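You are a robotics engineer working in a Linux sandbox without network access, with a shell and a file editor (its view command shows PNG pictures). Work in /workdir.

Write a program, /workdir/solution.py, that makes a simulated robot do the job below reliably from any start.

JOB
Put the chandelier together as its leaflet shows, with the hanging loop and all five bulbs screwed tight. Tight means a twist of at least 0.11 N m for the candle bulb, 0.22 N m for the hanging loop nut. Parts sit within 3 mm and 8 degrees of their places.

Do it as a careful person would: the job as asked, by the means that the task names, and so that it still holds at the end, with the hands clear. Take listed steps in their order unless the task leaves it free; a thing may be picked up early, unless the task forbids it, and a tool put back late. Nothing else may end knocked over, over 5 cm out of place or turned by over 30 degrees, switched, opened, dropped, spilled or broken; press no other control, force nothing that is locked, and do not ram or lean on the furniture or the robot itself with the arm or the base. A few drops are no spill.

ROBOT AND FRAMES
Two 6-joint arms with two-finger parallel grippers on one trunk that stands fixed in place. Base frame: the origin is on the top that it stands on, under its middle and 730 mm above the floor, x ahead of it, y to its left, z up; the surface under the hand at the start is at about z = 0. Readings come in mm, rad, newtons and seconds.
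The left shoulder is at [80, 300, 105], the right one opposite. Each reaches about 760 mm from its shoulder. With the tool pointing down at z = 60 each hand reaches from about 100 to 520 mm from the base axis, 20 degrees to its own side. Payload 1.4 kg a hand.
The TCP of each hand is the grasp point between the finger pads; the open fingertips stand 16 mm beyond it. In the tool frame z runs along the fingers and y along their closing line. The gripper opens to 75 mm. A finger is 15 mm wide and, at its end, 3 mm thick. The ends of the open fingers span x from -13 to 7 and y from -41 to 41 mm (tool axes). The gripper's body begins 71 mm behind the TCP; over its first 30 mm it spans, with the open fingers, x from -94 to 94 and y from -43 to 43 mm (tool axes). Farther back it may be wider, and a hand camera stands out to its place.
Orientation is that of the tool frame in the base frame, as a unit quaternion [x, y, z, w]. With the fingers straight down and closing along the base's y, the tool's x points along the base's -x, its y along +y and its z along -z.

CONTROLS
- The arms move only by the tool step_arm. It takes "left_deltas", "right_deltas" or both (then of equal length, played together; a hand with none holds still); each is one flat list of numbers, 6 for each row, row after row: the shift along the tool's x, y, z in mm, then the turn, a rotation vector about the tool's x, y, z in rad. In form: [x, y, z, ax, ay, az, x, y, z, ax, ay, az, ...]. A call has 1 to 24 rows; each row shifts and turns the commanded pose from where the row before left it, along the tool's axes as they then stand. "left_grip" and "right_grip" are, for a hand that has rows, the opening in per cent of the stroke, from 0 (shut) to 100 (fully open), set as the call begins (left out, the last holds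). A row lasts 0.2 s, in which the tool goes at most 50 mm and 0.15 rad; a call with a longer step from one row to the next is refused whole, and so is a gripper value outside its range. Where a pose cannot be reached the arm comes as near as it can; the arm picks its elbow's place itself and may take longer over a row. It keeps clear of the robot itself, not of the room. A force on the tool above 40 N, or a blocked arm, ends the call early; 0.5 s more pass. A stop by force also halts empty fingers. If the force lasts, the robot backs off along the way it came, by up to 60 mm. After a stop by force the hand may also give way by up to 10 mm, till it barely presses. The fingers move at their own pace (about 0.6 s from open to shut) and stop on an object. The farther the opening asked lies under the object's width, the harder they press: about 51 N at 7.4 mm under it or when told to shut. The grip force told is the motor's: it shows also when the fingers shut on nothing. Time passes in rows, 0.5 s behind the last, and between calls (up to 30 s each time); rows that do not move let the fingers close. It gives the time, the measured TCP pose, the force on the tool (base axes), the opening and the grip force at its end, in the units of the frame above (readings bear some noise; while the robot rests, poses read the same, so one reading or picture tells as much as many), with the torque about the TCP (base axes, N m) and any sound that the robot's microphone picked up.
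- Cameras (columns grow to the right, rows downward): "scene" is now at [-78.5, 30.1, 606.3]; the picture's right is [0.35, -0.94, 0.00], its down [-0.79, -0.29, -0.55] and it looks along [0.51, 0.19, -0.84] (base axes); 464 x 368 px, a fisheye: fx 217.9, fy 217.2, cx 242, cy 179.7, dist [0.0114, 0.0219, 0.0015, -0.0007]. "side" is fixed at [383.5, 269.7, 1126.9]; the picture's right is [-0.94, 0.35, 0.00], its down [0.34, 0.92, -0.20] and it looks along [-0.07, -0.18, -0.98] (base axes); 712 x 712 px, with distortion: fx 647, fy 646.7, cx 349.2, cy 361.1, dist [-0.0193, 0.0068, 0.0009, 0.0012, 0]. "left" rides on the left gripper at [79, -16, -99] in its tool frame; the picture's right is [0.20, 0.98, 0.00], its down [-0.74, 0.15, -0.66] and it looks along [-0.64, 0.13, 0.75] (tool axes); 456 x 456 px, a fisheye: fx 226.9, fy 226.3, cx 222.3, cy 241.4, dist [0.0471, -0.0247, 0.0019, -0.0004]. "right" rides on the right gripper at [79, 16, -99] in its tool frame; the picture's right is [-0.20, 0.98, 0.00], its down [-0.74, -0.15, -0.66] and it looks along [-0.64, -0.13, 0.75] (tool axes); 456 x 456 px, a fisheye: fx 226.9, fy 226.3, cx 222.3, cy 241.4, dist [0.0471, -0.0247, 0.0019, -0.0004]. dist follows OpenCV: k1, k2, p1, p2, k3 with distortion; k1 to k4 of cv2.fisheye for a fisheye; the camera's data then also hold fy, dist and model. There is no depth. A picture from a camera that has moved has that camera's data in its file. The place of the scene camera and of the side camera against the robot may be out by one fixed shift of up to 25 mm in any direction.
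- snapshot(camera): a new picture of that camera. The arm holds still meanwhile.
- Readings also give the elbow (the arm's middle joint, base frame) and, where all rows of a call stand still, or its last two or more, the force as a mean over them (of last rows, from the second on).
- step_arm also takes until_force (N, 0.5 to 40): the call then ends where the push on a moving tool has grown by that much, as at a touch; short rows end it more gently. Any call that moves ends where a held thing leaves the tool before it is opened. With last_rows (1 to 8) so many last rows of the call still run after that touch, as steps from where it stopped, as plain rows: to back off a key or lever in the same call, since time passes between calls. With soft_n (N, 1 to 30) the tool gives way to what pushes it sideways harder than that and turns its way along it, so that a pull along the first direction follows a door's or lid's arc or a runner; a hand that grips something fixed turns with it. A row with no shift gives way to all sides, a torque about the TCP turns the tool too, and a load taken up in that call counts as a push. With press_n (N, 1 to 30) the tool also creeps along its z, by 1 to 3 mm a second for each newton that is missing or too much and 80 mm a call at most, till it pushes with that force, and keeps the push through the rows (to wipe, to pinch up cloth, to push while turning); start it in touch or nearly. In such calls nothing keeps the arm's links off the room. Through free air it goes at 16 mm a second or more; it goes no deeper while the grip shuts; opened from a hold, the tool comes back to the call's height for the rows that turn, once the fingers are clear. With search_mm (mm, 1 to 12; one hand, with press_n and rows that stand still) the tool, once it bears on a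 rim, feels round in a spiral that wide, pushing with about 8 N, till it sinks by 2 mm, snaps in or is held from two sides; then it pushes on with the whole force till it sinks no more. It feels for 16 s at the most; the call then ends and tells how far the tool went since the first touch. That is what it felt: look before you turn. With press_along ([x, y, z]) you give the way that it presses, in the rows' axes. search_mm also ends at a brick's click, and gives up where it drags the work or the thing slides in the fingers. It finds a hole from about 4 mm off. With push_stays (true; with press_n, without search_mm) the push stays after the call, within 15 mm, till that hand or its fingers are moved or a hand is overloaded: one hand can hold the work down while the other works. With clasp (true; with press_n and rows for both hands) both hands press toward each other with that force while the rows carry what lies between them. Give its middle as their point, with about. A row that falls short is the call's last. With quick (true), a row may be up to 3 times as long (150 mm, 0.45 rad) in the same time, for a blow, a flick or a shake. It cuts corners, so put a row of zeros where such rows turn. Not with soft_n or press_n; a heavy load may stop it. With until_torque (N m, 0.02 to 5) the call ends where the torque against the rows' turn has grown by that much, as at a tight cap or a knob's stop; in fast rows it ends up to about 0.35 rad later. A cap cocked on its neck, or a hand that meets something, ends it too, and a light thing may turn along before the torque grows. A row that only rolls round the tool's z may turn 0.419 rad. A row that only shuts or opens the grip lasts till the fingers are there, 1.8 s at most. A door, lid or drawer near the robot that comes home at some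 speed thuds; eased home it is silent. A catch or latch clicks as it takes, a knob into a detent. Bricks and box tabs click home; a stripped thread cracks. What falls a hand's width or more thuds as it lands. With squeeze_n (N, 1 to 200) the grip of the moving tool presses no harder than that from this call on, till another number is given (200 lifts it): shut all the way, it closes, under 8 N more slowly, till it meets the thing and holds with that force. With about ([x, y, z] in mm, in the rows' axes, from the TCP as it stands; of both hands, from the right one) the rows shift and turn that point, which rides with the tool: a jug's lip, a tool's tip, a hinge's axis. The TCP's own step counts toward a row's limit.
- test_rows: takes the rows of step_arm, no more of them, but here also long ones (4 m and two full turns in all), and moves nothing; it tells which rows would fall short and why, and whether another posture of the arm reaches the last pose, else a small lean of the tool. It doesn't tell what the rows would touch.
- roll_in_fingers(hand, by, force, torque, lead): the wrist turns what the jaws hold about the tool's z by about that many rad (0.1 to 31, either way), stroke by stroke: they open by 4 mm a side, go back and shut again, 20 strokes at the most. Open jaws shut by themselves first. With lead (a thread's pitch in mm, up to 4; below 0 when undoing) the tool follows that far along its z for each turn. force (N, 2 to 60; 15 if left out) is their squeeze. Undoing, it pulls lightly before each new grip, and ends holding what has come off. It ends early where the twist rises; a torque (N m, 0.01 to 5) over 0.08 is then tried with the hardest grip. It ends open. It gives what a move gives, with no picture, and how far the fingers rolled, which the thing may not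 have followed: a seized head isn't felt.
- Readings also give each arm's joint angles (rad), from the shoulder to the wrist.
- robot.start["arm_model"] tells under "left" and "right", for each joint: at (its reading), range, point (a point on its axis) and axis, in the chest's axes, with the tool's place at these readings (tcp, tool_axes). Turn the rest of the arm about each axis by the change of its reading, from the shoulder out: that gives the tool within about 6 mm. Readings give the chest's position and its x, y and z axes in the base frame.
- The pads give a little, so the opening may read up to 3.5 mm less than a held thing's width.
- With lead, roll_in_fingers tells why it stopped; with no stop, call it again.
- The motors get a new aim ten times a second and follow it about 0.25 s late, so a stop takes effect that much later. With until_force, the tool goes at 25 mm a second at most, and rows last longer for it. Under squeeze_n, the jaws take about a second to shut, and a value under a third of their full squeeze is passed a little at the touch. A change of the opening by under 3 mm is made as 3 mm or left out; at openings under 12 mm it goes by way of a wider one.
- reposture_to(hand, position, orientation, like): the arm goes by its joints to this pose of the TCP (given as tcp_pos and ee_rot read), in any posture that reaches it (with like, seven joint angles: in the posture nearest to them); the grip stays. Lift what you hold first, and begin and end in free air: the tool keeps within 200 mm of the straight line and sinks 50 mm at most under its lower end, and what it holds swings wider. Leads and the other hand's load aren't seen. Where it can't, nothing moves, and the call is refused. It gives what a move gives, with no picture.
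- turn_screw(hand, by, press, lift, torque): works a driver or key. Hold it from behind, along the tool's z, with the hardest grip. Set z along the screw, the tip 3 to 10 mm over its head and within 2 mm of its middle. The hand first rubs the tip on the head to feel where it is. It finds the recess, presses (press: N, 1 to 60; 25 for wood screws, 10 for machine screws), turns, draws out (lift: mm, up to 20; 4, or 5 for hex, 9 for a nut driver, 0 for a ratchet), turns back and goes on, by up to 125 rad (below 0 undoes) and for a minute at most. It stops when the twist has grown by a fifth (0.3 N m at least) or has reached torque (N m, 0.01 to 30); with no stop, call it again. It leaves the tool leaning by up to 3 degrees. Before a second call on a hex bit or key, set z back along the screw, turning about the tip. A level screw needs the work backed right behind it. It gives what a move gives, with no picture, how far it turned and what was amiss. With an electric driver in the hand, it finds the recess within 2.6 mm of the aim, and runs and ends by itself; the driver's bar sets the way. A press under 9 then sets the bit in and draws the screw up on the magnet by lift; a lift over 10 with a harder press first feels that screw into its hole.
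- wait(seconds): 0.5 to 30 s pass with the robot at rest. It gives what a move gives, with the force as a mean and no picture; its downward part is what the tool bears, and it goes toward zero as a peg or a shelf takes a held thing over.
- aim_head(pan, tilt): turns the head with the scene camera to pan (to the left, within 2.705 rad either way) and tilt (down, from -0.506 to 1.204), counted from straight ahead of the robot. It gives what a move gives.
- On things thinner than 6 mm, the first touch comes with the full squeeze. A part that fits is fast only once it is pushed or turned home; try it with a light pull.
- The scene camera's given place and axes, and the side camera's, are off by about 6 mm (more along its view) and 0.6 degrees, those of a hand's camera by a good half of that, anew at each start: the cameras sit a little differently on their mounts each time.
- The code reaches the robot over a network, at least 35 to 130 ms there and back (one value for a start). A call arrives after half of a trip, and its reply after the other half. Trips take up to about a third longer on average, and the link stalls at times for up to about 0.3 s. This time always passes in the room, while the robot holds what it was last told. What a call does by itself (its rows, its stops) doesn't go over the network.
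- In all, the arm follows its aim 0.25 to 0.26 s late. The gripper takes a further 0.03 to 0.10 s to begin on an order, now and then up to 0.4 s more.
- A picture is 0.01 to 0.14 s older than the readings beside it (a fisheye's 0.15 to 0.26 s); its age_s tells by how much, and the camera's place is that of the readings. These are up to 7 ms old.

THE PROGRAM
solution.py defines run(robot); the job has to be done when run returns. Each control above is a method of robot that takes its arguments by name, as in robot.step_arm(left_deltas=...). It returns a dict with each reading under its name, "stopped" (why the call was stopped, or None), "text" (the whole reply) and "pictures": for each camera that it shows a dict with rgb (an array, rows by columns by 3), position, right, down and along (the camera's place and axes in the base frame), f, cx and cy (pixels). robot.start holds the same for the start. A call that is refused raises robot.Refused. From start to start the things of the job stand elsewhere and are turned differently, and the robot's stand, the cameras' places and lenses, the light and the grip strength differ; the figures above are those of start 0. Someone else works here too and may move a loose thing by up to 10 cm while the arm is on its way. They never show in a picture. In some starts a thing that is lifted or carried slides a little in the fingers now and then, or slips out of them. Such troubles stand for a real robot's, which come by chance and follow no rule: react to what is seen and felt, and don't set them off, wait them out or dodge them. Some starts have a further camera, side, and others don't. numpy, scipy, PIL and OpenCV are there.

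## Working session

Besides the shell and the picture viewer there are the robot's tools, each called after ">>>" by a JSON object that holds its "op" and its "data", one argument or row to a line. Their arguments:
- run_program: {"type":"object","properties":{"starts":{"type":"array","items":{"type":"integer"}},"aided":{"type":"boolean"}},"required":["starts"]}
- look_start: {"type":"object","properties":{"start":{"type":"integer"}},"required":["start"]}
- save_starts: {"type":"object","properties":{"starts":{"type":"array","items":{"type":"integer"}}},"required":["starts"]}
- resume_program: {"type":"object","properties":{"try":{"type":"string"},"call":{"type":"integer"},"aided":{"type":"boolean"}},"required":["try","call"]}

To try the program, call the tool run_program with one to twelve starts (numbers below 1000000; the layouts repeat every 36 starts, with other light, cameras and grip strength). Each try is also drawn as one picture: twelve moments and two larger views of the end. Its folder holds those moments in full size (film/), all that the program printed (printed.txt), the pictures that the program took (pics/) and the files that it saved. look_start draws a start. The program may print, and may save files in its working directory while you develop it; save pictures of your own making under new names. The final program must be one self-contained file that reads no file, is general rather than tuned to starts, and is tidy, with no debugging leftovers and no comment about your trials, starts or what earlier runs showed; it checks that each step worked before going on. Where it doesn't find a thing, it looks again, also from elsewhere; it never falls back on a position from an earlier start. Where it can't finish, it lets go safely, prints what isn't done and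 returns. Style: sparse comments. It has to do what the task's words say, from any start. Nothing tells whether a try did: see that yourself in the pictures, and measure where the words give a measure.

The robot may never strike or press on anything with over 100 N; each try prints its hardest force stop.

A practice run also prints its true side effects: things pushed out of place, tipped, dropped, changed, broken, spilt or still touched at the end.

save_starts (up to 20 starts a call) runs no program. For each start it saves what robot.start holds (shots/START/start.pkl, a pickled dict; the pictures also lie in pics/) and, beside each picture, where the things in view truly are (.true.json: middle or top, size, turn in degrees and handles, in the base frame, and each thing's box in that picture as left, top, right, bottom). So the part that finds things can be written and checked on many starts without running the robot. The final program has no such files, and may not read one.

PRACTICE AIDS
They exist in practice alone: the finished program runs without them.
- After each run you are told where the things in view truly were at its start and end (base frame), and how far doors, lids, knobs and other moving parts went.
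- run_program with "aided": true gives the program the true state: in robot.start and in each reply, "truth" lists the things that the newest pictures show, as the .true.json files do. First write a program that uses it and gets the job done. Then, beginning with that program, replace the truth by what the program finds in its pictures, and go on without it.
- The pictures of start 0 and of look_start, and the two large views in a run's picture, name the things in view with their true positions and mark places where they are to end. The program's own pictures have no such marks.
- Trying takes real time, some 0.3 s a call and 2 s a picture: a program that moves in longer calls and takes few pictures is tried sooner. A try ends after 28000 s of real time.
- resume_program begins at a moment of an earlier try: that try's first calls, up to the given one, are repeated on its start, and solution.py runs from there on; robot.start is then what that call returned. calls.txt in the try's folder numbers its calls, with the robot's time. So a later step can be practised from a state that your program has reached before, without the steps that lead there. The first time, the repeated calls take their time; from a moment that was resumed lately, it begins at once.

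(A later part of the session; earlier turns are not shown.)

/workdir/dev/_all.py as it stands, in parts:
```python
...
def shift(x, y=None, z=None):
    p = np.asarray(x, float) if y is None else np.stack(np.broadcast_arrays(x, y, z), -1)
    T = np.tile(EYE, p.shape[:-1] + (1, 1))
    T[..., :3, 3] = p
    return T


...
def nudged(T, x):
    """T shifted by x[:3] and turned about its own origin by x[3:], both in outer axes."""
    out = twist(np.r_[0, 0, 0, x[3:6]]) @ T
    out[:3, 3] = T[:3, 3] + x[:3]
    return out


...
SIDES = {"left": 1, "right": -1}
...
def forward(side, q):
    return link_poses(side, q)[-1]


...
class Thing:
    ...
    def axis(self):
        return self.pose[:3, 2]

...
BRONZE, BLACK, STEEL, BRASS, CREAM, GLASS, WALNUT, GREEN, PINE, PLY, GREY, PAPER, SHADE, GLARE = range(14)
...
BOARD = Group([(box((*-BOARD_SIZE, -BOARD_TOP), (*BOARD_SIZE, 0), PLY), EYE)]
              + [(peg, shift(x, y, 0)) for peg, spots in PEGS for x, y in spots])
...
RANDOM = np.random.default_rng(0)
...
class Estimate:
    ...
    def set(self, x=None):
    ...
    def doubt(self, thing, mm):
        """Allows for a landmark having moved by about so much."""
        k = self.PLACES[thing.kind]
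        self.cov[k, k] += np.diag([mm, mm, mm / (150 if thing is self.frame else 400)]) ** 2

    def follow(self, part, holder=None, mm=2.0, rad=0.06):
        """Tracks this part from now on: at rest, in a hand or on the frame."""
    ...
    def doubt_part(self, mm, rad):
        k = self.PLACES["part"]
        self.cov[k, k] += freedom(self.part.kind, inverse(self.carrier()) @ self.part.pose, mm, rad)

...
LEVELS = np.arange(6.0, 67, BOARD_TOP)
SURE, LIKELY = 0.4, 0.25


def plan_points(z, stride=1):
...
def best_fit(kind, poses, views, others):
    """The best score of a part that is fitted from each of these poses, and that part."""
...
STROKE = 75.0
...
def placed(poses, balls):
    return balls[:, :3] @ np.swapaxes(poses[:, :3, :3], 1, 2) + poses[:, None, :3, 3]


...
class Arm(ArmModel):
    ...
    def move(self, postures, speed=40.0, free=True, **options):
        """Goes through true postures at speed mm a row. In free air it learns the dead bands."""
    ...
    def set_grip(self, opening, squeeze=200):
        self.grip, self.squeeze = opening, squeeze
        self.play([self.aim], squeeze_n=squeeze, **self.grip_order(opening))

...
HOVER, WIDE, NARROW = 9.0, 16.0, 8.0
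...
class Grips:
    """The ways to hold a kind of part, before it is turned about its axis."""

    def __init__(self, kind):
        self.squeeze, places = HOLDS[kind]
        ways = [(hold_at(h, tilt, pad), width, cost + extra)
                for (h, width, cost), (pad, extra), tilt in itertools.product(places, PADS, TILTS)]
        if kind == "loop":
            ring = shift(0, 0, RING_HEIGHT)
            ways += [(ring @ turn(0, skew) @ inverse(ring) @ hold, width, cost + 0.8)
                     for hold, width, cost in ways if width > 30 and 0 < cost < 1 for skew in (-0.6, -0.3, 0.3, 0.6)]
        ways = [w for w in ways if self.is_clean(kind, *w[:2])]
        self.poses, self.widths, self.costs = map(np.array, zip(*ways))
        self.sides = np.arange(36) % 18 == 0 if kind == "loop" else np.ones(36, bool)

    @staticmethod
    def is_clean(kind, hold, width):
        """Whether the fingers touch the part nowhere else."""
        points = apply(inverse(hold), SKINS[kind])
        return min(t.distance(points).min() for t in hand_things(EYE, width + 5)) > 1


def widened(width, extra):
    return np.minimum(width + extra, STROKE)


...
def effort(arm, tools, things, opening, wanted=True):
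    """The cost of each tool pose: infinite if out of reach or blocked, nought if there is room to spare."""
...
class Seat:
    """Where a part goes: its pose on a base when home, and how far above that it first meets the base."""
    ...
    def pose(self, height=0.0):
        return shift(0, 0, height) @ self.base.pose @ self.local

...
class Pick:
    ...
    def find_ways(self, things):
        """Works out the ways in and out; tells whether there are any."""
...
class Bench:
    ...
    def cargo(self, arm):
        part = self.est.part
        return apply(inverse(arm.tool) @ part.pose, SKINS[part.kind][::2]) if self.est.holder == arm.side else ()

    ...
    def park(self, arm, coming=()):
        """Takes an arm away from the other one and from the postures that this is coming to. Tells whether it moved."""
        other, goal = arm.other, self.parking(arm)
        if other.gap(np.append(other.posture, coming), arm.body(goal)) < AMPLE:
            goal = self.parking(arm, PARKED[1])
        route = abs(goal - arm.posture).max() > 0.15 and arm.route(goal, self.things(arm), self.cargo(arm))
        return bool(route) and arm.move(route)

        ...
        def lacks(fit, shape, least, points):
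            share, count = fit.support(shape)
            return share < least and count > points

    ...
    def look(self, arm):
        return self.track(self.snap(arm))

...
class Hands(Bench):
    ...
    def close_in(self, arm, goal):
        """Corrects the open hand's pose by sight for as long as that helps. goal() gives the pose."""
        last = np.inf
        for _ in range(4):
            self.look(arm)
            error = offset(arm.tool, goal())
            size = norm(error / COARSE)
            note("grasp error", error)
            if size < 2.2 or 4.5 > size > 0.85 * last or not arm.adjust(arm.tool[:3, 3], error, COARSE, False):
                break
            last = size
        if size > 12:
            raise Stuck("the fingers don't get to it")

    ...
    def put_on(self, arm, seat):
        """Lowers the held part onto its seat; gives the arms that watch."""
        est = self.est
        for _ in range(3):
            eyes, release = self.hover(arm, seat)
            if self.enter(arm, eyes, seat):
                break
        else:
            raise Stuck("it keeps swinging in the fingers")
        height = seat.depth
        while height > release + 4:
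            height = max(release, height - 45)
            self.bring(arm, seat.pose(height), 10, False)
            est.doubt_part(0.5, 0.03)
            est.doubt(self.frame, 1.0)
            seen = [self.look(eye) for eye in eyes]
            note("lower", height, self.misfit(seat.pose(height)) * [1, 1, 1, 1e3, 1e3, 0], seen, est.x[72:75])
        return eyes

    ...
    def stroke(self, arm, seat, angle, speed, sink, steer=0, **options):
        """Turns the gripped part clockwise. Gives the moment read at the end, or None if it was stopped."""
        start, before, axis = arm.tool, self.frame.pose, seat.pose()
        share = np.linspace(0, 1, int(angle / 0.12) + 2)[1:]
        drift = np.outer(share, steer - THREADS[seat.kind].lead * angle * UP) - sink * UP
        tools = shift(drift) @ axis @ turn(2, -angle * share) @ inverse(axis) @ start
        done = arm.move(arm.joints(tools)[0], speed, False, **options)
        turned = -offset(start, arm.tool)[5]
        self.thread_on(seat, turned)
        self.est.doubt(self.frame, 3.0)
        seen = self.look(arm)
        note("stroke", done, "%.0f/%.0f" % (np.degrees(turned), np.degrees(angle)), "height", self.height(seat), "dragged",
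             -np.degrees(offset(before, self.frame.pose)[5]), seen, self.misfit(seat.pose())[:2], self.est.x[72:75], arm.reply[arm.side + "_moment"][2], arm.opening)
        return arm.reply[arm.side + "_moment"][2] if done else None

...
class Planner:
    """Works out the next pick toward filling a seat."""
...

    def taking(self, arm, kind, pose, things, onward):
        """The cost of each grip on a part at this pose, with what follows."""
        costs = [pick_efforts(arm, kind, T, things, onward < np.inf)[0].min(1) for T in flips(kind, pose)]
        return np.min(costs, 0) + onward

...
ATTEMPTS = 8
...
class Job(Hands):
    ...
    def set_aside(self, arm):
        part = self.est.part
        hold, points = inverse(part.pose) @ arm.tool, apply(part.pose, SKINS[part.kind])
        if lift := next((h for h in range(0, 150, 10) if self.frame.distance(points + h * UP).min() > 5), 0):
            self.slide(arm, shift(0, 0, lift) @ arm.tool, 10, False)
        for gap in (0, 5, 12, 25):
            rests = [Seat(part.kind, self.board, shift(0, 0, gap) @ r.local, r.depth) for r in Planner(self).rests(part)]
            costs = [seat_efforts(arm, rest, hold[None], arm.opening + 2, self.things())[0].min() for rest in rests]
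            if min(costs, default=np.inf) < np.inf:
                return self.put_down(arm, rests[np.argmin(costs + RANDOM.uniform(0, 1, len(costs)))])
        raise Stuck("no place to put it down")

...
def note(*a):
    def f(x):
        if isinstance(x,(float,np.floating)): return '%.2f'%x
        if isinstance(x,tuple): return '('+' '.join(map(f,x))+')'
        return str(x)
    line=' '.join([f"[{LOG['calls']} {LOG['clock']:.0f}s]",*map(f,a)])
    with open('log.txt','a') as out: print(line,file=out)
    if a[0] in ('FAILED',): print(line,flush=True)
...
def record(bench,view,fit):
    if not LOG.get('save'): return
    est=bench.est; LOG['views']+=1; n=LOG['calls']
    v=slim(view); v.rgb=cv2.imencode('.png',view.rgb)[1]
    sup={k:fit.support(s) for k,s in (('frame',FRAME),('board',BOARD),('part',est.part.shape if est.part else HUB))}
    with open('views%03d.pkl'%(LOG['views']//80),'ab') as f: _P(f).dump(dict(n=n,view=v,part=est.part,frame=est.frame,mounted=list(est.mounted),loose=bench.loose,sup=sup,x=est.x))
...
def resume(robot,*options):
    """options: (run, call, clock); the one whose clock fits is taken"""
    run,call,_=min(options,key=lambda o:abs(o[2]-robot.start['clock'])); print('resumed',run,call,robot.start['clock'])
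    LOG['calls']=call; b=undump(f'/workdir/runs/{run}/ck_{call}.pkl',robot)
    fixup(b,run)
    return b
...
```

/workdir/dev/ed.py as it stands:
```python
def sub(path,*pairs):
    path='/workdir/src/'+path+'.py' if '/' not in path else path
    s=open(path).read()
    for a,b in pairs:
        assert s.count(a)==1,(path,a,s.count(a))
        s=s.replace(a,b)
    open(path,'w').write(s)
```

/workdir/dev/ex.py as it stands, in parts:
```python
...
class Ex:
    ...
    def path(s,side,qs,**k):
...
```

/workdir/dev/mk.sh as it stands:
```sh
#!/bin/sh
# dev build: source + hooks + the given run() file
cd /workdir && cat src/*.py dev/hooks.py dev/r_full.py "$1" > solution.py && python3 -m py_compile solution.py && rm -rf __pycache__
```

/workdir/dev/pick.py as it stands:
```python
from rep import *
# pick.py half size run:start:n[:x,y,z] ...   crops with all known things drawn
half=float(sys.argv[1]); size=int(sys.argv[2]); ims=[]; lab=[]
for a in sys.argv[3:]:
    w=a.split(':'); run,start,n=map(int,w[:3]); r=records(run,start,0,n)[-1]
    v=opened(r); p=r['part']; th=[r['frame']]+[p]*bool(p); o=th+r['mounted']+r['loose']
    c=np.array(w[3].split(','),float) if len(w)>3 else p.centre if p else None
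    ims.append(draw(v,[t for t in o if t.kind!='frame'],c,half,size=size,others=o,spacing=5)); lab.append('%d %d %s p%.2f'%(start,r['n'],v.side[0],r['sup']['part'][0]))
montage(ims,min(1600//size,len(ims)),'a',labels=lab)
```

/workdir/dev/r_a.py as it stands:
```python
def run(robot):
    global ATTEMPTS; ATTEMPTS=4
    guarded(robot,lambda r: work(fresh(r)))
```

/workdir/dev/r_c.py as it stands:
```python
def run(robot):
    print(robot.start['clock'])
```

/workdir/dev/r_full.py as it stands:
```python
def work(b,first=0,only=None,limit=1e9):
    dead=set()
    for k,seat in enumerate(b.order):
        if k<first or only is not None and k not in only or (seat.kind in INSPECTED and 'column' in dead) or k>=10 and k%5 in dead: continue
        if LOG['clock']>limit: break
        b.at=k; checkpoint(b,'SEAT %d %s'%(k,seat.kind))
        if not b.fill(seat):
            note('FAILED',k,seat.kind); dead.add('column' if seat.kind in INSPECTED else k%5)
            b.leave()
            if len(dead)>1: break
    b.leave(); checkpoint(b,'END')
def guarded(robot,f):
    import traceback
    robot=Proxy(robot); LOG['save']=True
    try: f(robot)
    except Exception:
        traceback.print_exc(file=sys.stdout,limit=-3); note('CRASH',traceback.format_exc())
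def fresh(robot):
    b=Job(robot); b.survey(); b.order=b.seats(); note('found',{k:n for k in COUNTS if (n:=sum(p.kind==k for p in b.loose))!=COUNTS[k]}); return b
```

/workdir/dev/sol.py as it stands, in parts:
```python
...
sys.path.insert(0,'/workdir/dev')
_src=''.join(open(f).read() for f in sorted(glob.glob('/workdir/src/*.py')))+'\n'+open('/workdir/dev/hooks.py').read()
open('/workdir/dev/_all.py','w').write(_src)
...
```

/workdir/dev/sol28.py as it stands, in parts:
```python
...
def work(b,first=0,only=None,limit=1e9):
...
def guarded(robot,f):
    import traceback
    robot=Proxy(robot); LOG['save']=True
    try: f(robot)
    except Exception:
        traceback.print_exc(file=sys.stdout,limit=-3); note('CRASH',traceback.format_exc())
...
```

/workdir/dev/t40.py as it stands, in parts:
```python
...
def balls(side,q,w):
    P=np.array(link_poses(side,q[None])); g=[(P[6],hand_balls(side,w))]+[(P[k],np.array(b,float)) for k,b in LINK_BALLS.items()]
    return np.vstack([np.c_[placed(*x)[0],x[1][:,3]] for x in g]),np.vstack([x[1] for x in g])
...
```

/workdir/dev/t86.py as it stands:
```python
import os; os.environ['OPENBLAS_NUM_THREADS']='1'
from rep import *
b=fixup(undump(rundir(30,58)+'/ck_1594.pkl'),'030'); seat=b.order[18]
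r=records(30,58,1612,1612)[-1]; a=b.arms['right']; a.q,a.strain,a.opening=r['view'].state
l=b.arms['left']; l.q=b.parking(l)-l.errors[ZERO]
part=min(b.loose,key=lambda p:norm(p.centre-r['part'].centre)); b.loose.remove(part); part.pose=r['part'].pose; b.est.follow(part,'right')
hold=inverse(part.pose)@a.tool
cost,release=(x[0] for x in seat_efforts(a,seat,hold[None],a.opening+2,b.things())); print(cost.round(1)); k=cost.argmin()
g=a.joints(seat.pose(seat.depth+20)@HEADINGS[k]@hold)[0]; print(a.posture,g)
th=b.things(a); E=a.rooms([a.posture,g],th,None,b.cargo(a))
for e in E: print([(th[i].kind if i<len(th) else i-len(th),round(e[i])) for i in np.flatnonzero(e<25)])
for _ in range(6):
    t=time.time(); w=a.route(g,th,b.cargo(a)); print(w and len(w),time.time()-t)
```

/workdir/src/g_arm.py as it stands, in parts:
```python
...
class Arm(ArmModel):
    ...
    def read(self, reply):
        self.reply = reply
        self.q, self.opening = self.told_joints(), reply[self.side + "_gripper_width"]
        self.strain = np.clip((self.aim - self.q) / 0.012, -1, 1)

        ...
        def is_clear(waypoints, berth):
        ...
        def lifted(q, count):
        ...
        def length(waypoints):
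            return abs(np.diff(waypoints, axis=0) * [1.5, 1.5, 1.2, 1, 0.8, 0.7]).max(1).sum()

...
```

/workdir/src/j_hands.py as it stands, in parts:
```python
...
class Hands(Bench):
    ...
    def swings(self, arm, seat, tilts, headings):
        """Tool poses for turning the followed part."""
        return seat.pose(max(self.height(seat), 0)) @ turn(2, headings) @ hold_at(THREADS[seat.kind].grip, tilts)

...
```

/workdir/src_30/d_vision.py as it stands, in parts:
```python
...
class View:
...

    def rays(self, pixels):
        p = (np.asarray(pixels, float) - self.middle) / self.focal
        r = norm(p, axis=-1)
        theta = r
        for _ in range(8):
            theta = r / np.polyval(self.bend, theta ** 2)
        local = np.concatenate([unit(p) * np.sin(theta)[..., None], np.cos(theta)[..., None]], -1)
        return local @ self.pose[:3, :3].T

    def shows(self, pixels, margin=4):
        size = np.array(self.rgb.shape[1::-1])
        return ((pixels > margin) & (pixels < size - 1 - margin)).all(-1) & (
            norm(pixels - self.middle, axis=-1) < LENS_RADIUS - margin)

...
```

```bash
cd /workdir && python3 - <<'EOF'
import sys; sys.path.insert(0,'dev')
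from ed import sub
sub('g_arm',('''            T = forward(self.side, q)
            ups = [nudged(T, np.r_[RANDOM.normal(0, 50, 2), RANDOM.uniform(20, 260), RANDOM.normal(0, 0.35, 3)])
                   for _ in range(count)]
''','''            T = forward(self.side, q)
            strays = RANDOM.normal(0, (50, 50, 0, 0.35, 0.35, 0.35), (count, 6)) * RANDOM.uniform(0.2, 1.3, (count, 1))
            ups = [shift(0, 0, RANDOM.uniform(20, 260)) @ nudged(T, stray) for stray in strays]
'''),('((20, 40), (12, 100), (6, 240))','((20, 40), (12, 100), (9, 240), (6, 600))'))
EOF
cd dev; sed -i 's/range(6)/range(25)/' t86.py; python3 t86.py | tail -25 | cut -c1-8 | tr '\n' ';'; cd ..; sh dev/lg 30 62 150 185 170; sh dev/lg 30 64 55 80 170; sh dev/lg 30 65 140 165 170;  sh dev/lg 30 67 905 925 170
```

```text
3 0.3533;3 9.0168;None 9.2;3 0.3596;None 9.1;3 1.1069;3 8.0192;None 9.0;3 3.2502;3 3.1842;None 9.1;None 8.9;3 8.8773;None 8.8;3 0.3135;3 9.0521;None 9.1;3 1.4674;3 0.4346;None 9.1;3 1.2046;3 0.3449;None 9.1;3 8.9852;3 8.5596;[151 291s] inspect ball 0.89 [ 0.19 0.54 0.79 -0.01 -0.01 0. ] 2.97
[151 291s] PICK ball right 0.38 direct 0 [ 171.41 -501.48 17.45] 30.00
[153 302s] take 14 [ 0.42 0.67 -0.25 0.05 -0.02 0. ]
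[155 304s] take 0 [-0.09 0.31 0.03 -0. -0. -0. ]
[157 305s] grasp error [ 1.39 -0.45 1.2 -0.01 -0. 0. ]
[159 306s] retry part (0.21 95) (0.43 82)
[159 306s] grasp error [-0.15 0.94 2.75 0.05 0.2 -0.01]
[161 308s] retry 0 (0.29 44) (0.63 47) (0.14 164) (0.26 165)
[161 308s] grasp error [-4.71 0.67 -3.97 0.02 0.03 -0.02]
[163 309s] retry part (0.14 96) (0.35 89)
[163 309s] grasp error [ 1.18 -2.61 1.52 -0. -0.01 0.01]
[165 313s] width 34.80 38.40
[167 315s] refind [np.float64(0.15460054947776264)] 0.13 0.40 [-1.19 -1.27 2.97 0.02 -0.34 -0.01]
[167 315s] in hand [ 0.2 0.18 -2.87 -0.01 0.36 -0.01]
[167 315s] TROUBLE it is held the wrong way
[167 315s] put on 0.00 release 0.00
[170 327s] enter [ -0.67 3.64 -18.4 ] [18.96 5.62] [ 379.59 -109.07 0. ]
[174 332s] put down [ 1.56 -2.96 0.01 0.03 -0.11 1.2 ]
[58 116s] guess neck 0.46 0.48 [ 500.8 -225.67 19.87]
[58 116s] found {}
[58 116s] checkpoint SEAT 0 foot cpu 21
[62 121s] inspect foot 1.06 [-1.3 0.45 1.48 0.04 -0.38 1.67] 13.72
[62 121s] PICK foot right 3.40 direct 0 [ 385.25 -360.3 15.61] 52.50
[64 131s] take 14 [ 0.65 -0.38 -0.84 -0.01 -0.01 -0. ]
[66 133s] take 0 [ 0.07 -0.07 -0.17 0. 0. 0. ]
[68 135s] grasp error [ 4. 2.16 -0.08 -0. -0.01 0. ]
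[70 136s] grasp error [ 3.5 0.89 -0.19 0. -0.01 -0. ]
[72 137s] grasp error [ 3.4 1.2 -0.04 0.01 -0.01 -0. ]
[74 138s] grasp error [ 3.21 1.07 -0.04 0.01 -0.01 -0. ]
[76 142s] width 0.00 54
[76 142s] TROUBLE the grip missed
[141 252s] inspect ball 1.03 [-0.71 0.72 33.41 -2.17 2.21 -0.05] 177.41
[141 252s] PICK ball right 0.33 direct 0 [ 405.55 -277.71 29.4 ] 37.50
[143 265s] take 14 [ 0.11 -0.45 -0.45 -0.01 0.04 -0. ]
[145 267s] take 0 [ 0.06 -0.06 0.01 0. -0. 0. ]
[147 268s] grasp error [ 0.06 -1.67 -0.08 -0. -0. -0. ]
[149 270s] retry part (0.22 90) (0.43 86)
[149 270s] grasp error [-2.48 -1.38 0.82 0.04 0.13 0. ]
[151 272s] grasp error [ 1.54 0.71 -2.4 -0. 0.04 0.01]
[153 273s] grasp error [ 1.87 0.98 1.77 -0. 0. 0.01]
[154 275s] width 36.50 38.40
[156 277s] in hand [ 3.18 -0.19 0.59 0.01 -0.01 -0. ]
[156 277s] put on 0.00 release 0.00
[158 285s] watch 230.00
[160 285s] refind [np.float64(0.5915353069340891), np.float64(0.4295966479562978)] 0.41 0.47 [ 0.77 0.05 1.44 0.03 -0.14 -0.02]
[160 285s] enter [ -1.75 -2.55 -18.3 ] [-89.61 131.45] [380.5 29.27 0.98]
[160 285s] TROUBLE out of reach
[160 285s] put on 0.02 release 0.00
[162 295s] enter [ 2.67 -1.55 -20.07] [-2.57 -3.01] [380.49 29.26 0.98]
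[907 1470s] PROBE 15 [-37.46 -5.91 0.02] [-0.59 -0.44 0. ]
[907 1470s] PICK bulb right 4.78 direct 0 [ 150.75 -163.09 18.48] 60.00
[909 1474s] take 14 [ 1.98 -1.47 0.41 -0.03 0.01 0.05]
[911 1477s] take 0 [-0.02 0.1 0.12 0. -0. 0. ]
[913 1478s] grasp error [-0.14 1.02 0.7 0.01 -0. -0.01]
[914 1481s] width 34.00 35.00
[916 1483s] in hand [-0.15 0.05 2.37 0. 0. -0.01]
[916 1483s] put on 3.94 release 7.60
[919 1493s] watch 170.00
[921 1493s] refind [np.float64(0.12520336691706996), np.float64(0.1885862031211296)] 0.11 0.30 [ 2.2 -1.25 8.34 -0.03 -0.13 0.04]
[921 1493s] enter [ -4.07 -15.8 -13.27] [-151.39 -0.09] [398.63 93.88 -0.03]
[921 1493s] TROUBLE out of reach
[921 1493s] put on 0.00 release 0.00
[923 1502s] enter [ 3.01 0.54 -15.09] [ -0.5 -12.63] [398.63 93.87 -0.03]
[925 1503s] enter [ 1.51 -0.06 -6.1 ] [ 0.58 -4.13] [398.63 93.87 -0.03]
```

```bash
cd /workdir/dev && cat > t87.py <<'EOF'
exec(open('t86.py').read().split('for _ in range')[0])
self=a; things=th; cargo=b.cargo(a); opening=None; goal=g
import inspect,textwrap
src=textwrap.dedent(open('../src/g_arm.py').read().split('or None."""\n')[1].split('        for berth, count')[0]); exec(src)
print(forward('right',start)[:3],forward('right',goal)[:3],b.frame.pose[:3,3])
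for berth in (20,12,6):
    F=lifted(start,100); L=lifted(goal,100); f=[v for v in F if is_clear([start,v],berth)]; l=[v for v in L if is_clear([v,goal],berth)]
    print(berth,len(F),len(f),len(L),len(l))
    P=sorted(itertools.product(f[:25],l[:25]),key=lambda p: length([start,*p,goal])); ok=np.array([is_clear(p,berth) for p in P]); print(len(P),np.flatnonzero(ok)[:20],ok.mean())
    for k in np.flatnonzero(ok)[:3]: print([forward('right',q)[:3,3] for q in P[k]])
EOF
python3 t87.py
```

```text
[ inf  inf  inf  inf  inf  inf  inf  inf  inf  inf  inf  inf  inf  inf  inf  inf  inf  inf  inf  inf  inf  inf  inf  inf  inf  inf  inf  inf  inf  inf  inf 13.6  5.1
  3.6  2.5  1.6]
[ 0.16  0.25  0.17 -0.44  0.3   0.83] [ 0.84 -0.21  1.   -2.46  0.32 -0.05]
[('sleeve', 17), ('bulb', 9), ('frame', 18)]
[('cup', 23), ('sleeve', 23), ('frame', 19)]
[[  -0.55   -0.83   -0.04  359.7 ]
 [  -0.81    0.52    0.29 -234.63]
 [  -0.22    0.19   -0.96   70.7 ]] [[  0.03  -0.92   0.4  297.03]
 [  0.09   0.4    0.91  45.68]
 [ -1.     0.01   0.1  211.19]] [386.65 -31.72  12.  ]
20 85 39 155 116
625 [206 217 236 249 260 261 287 292 320 368 375 376 378 382 387 401 405 410 416 421] 0.1232
[array([ 335.49, -246.34,  188.92]), array([226.27,  30.24, 397.75])]
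[array([ 323.45, -267.14,  124.21]), array([269.75, -11.24, 318.44])]
[array([ 279.22, -213.87,   61.03]), array([265.05,  25.24, 447.45])]
12 72 49 150 134
625 [ 96 101 178 204 225 235 240 245 267 299 313 321 342 359 365 380 381 388 401 408] 0.1248
[array([ 308.54, -257.34,  106.47]), array([214.84,  29.09, 384.48])]
[array([ 323.46, -207.13,  116.62]), array([214.84,  29.09, 384.48])]
[array([ 288.36, -287.27,  112.36]), array([214.84,  29.09, 384.48])]
6 86 65 148 137
625 [ 67 116 128 132 173 187 193 198 201 202 213 216 223 227 234 246 247 254 259 262] 0.2096
[array([ 419.79, -298.68,  170.6 ]), array([290.08,  27.33, 406.69])]
[array([ 403.77, -298.89,  264.62]), array([331.49,  -1.43, 377.4 ])]
[array([ 389.08, -295.67,  209.27]), array([290.08,  27.33, 406.69])]
```

```bash
cd /workdir && python3 - <<'EOF'
import sys; sys.path.insert(0,'dev')
from ed import sub
sub('g_arm',('((20, 40), (12, 100), (9, 240), (6, 600))','((20, 50), (12, 120), (6, 300))'),
('''        def length(waypoints):
            return abs(np.diff(waypoints, axis=0) * [1.5, 1.5, 1.2, 1, 0.8, 0.7]).max(1).sum()
''','''        def length(vias):
            return abs(np.diff([start, *vias, goal], axis=0) * [1.5, 1.5, 1.2, 1, 0.8, 0.7]).max(1).sum()

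        def sampled(ways, count):
            """From the shortest way to the longest, ever more thinly."""
            ways = sorted(ways, key=length)
            return [ways[k] for k in np.unique(np.arange(count) ** 2 * len(ways) // count ** 2) if ways]
'''),('''            vias = first + last + lifted((start + goal) / 2, count)
            for via in sorted(vias, key=lambda v: length([start, v, goal]))[:count // 2]:
                if is_clear([start, via, goal], berth):
                    return [via, goal]
''','''            for way in sampled(([via] for via in first + last + lifted((start + goal) / 2, count)), count // 2):
                if is_clear([start, *way, goal], berth):
                    return [*way, goal]
'''),('''            for a, b in sorted(itertools.product(first, last), key=lambda p: length([start, *p, goal]))[:count // 2]:
                if is_clear([a, b], berth):
                    return [a, b, goal]
''','''            for way in sampled(itertools.product(first, last), count // 2):
                if is_clear(way, berth):
                    return [*way, goal]
'''))
EOF
cd dev; python3 t86.py | tail -25 | cut -c1-8 | tr '\n' ';'; python3 pick.py 45 260 30:62:155 30:62:157 30:62:159 30:62:161 30:62:163 30:62:167 30:65:145 30:65:147 30:65:149 30:65:151 30:65:153 30:65:156 30:64:66 30:64:68 30:64:74 30:67:913 30:67:916 30:67:921
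```

```text
3 1.4598;3 0.3581;3 0.3161;3 4.0616;3 0.4711;3 1.4928;3 1.4252;3 0.3935;3 0.3863;3 0.4143;3 0.3688;3 1.4271;3 0.4182;3 0.4134;3 0.3692;3 0.3883;3 1.3516;3 0.4193;3 0.3751;3 0.4049;3 1.5264;3 0.4359;3 0.4715;3 1.3487;3 0.4039;
```

View /workdir/view/a.png

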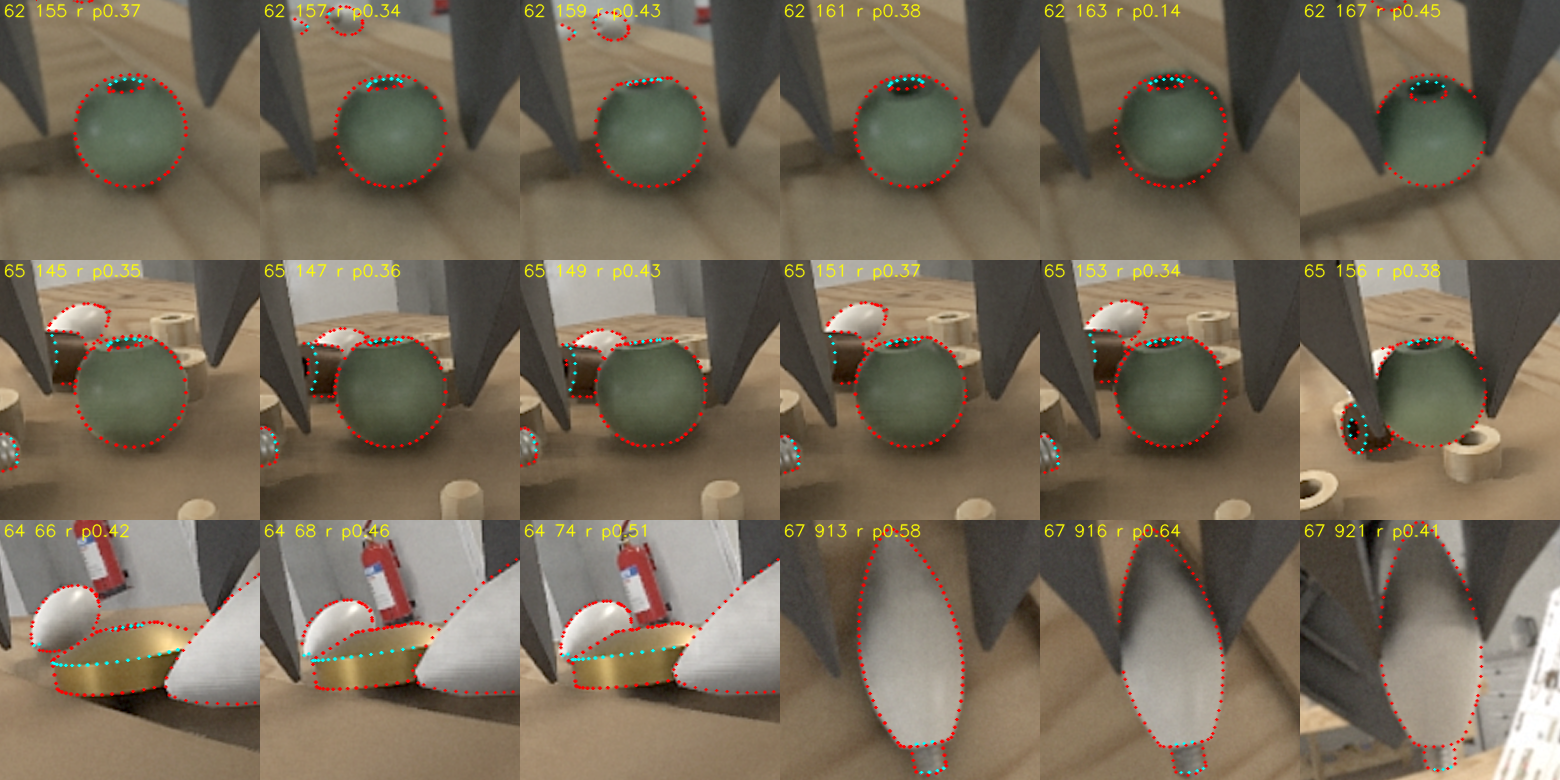

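```bash
cd /workdir && python3 - <<'EOF'
import sys; sys.path.insert(0,'dev')
from ed import sub
sub('i_bench',('''            est.doubt_part(*(((0.2, 0.2, 2), (0.01, 0.01, 0.35)) if est.holder == "frame" else (5, 0.25)))
''','''            if est.holder == "frame":
                est.doubt_part((0.2, 0.2, 2), (0.01, 0.01, 0.35))
            else:
                est.doubt_part(5, 0.03 if est.part.kind == "ball" and abs(est.part.axis[2]) > 0.98 else 0.25)
'''))
sub('j_hands',('if lean > 0.17:','if lean > (0.11 if height > 12 else 0.17):'))
sub('l_job',('''                arm.move(qs[:max(free.argmin(), 1)], 15, False)
            self.est.follow(None)
            for arm in self.arms.values():
                arm.set_grip(STROKE)
                self.park(arm)
''','''                with suppress(Stuck):
                    arm.move(qs[:max(free.argmin(), 1)], 15, False)
            self.est.follow(None)
            for arm in self.arms.values():
                with suppress(Stuck):
                    arm.set_grip(STROKE)
                    self.park(arm)
'''),('except Stuck as trouble:','except (Stuck, np.linalg.LinAlgError) as trouble:'))
EOF
grep -n "^ *791 \|^791\b" runs/030_start57/calls.txt | cut -c1-100; cat dev/r_b.py dev/r_c.py 2>/dev/null | head -20
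```

```text
791:791 1219.3 s snapshot
def probe(b,seat):
    part=list(b.est.mounted)[-1]; place=b.est.mounted.pop(part); b.loose.append(part)
    try:
        views=b.close_ups(apply(seat.pose(), SHAPES[seat.kind].centre))
    finally: b.loose.remove(part)
    cu=b.close_ups; b.close_ups=lambda t:views
    note('PROBE',seat.kind,bool(b.find_on(seat))); del b.close_ups
    b.est.follow(None); b.est.mounted[part]=place
def column(robot):
    b=fresh(robot)
    for k,seat in enumerate(b.order[:5]):
        b.at=k; checkpoint(b,'SEAT %d %s'%(k,seat.kind))
        if k==4: Job.screw=lambda s,arm,seat:(s.fix(s.est.part,seat),s.let_go(arm,54))
        if not b.fill(seat): note('FAILED',k,seat.kind); break
        if k==start_no()%4: probe(b,seat)
    b.leave(); checkpoint(b,'END')
def run(robot):
    global ATTEMPTS; ATTEMPTS=3
    guarded(robot,column)
def run(robot):
```

```bash
cd /workdir && cat > dev/r_f.py <<'EOF'
def run(robot):
    global ATTEMPTS; ATTEMPTS=5
    def go(r):
        b=resume(r,('030_start57',791,1219.3)); work(b,only=[b.at,b.at+1])
    guarded(robot,go)
EOF
sh dev/mk.sh dev/r_f.py
```

```text
(no output)
```

>>> {"op": "resume_program", "data": {
  "try": "030_start57",
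  "call": 791
}}

```text
start 57: the program ran to its end; ended at 1755 s after 336 calls; force stops 0; side effects: none; picture: runs/033_start57/film.png
truly, at the start (base frame, mm): chandelier frame middle [397.0, 90.0, 115.0], turned -90.0 degrees; brass drip cup middle [485.0, 465.0, 27.0], turned -90.0 degrees; candle sleeve middle [462.0, 524.0, 28.0], turned -67.0 degrees; brass drip cup middle [485.0, 380.0, 27.0], turned -90.0 degrees; candle sleeve middle [219.0, 185.0, 40.0], turned 178.0 degrees; brass drip cup middle [485.0, 295.0, 27.0], turned -90.0 degrees; candle sleeve middle [288.0, 487.0, 40.0], turned -73.0 degrees; brass drip cup middle [400.0, 465.0, 27.0], turned -90.0 degrees; candle sleeve middle [196.0, 234.0, 40.0], turned 78.0 degrees; brass drip cup middle [400.0, 380.0, 27.0], turned -90.0 degrees; candle sleeve middle [149.0, 146.0, 12.0], turned 103.0 degrees; brass column foot middle [325.0, -125.0, 20.0], turned -90.0 degrees; wooden column vase middle [322.0, -376.0, 25.0], turned -61.0 degrees; green column ball middle [489.0, -352.0, 17.0], turned -20.0 degrees; brass column neck middle [158.0, -138.0, 8.0], turned 128.0 degrees; candle bulb middle [403.0, -296.0, 29.0], turned -6.0 degrees
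truly, at the end (base frame, mm): chandelier frame middle [397.0, 90.0, 115.0], turned -90.0 degrees; brass drip cup middle [286.0, 19.0, 99.0], turned -161.0 degrees; candle sleeve middle [424.0, 206.0, 123.0], turned -109.0 degrees; brass drip cup middle [507.0, 90.0, 99.0], turned -131.0 degrees; candle sleeve middle [287.0, 162.0, 123.0], turned 150.0 degrees; brass drip cup middle [423.0, 206.0, 99.0], turned -96.0 degrees; candle sleeve middle [507.0, 90.0, 123.0], turned -143.0 degrees; brass drip cup middle [287.0, 162.0, 99.0], turned -144.0 degrees; candle sleeve middle [423.0, -26.0, 123.0], turned 28.0 degrees; brass drip cup middle [422.0, -25.0, 99.0], turned -156.0 degrees; candle sleeve middle [286.0, 19.0, 123.0], turned 2.0 degrees; brass column foot middle [386.0, 90.0, 95.0], turned -51.0 degrees; wooden column vase middle [385.0, 90.0, 128.0], turned -5.0 degrees; green column ball middle [386.0, 91.0, 170.0], turned -63.0 degrees; brass column neck middle [385.0, 90.0, 194.0], turned 70.0 degrees; candle bulb middle [403.0, -296.0, 29.0], turned -6.0 degrees
resumed 030_start57 791 1219.3
sleeve: the sleeve doesn't lie as it seemed to
```

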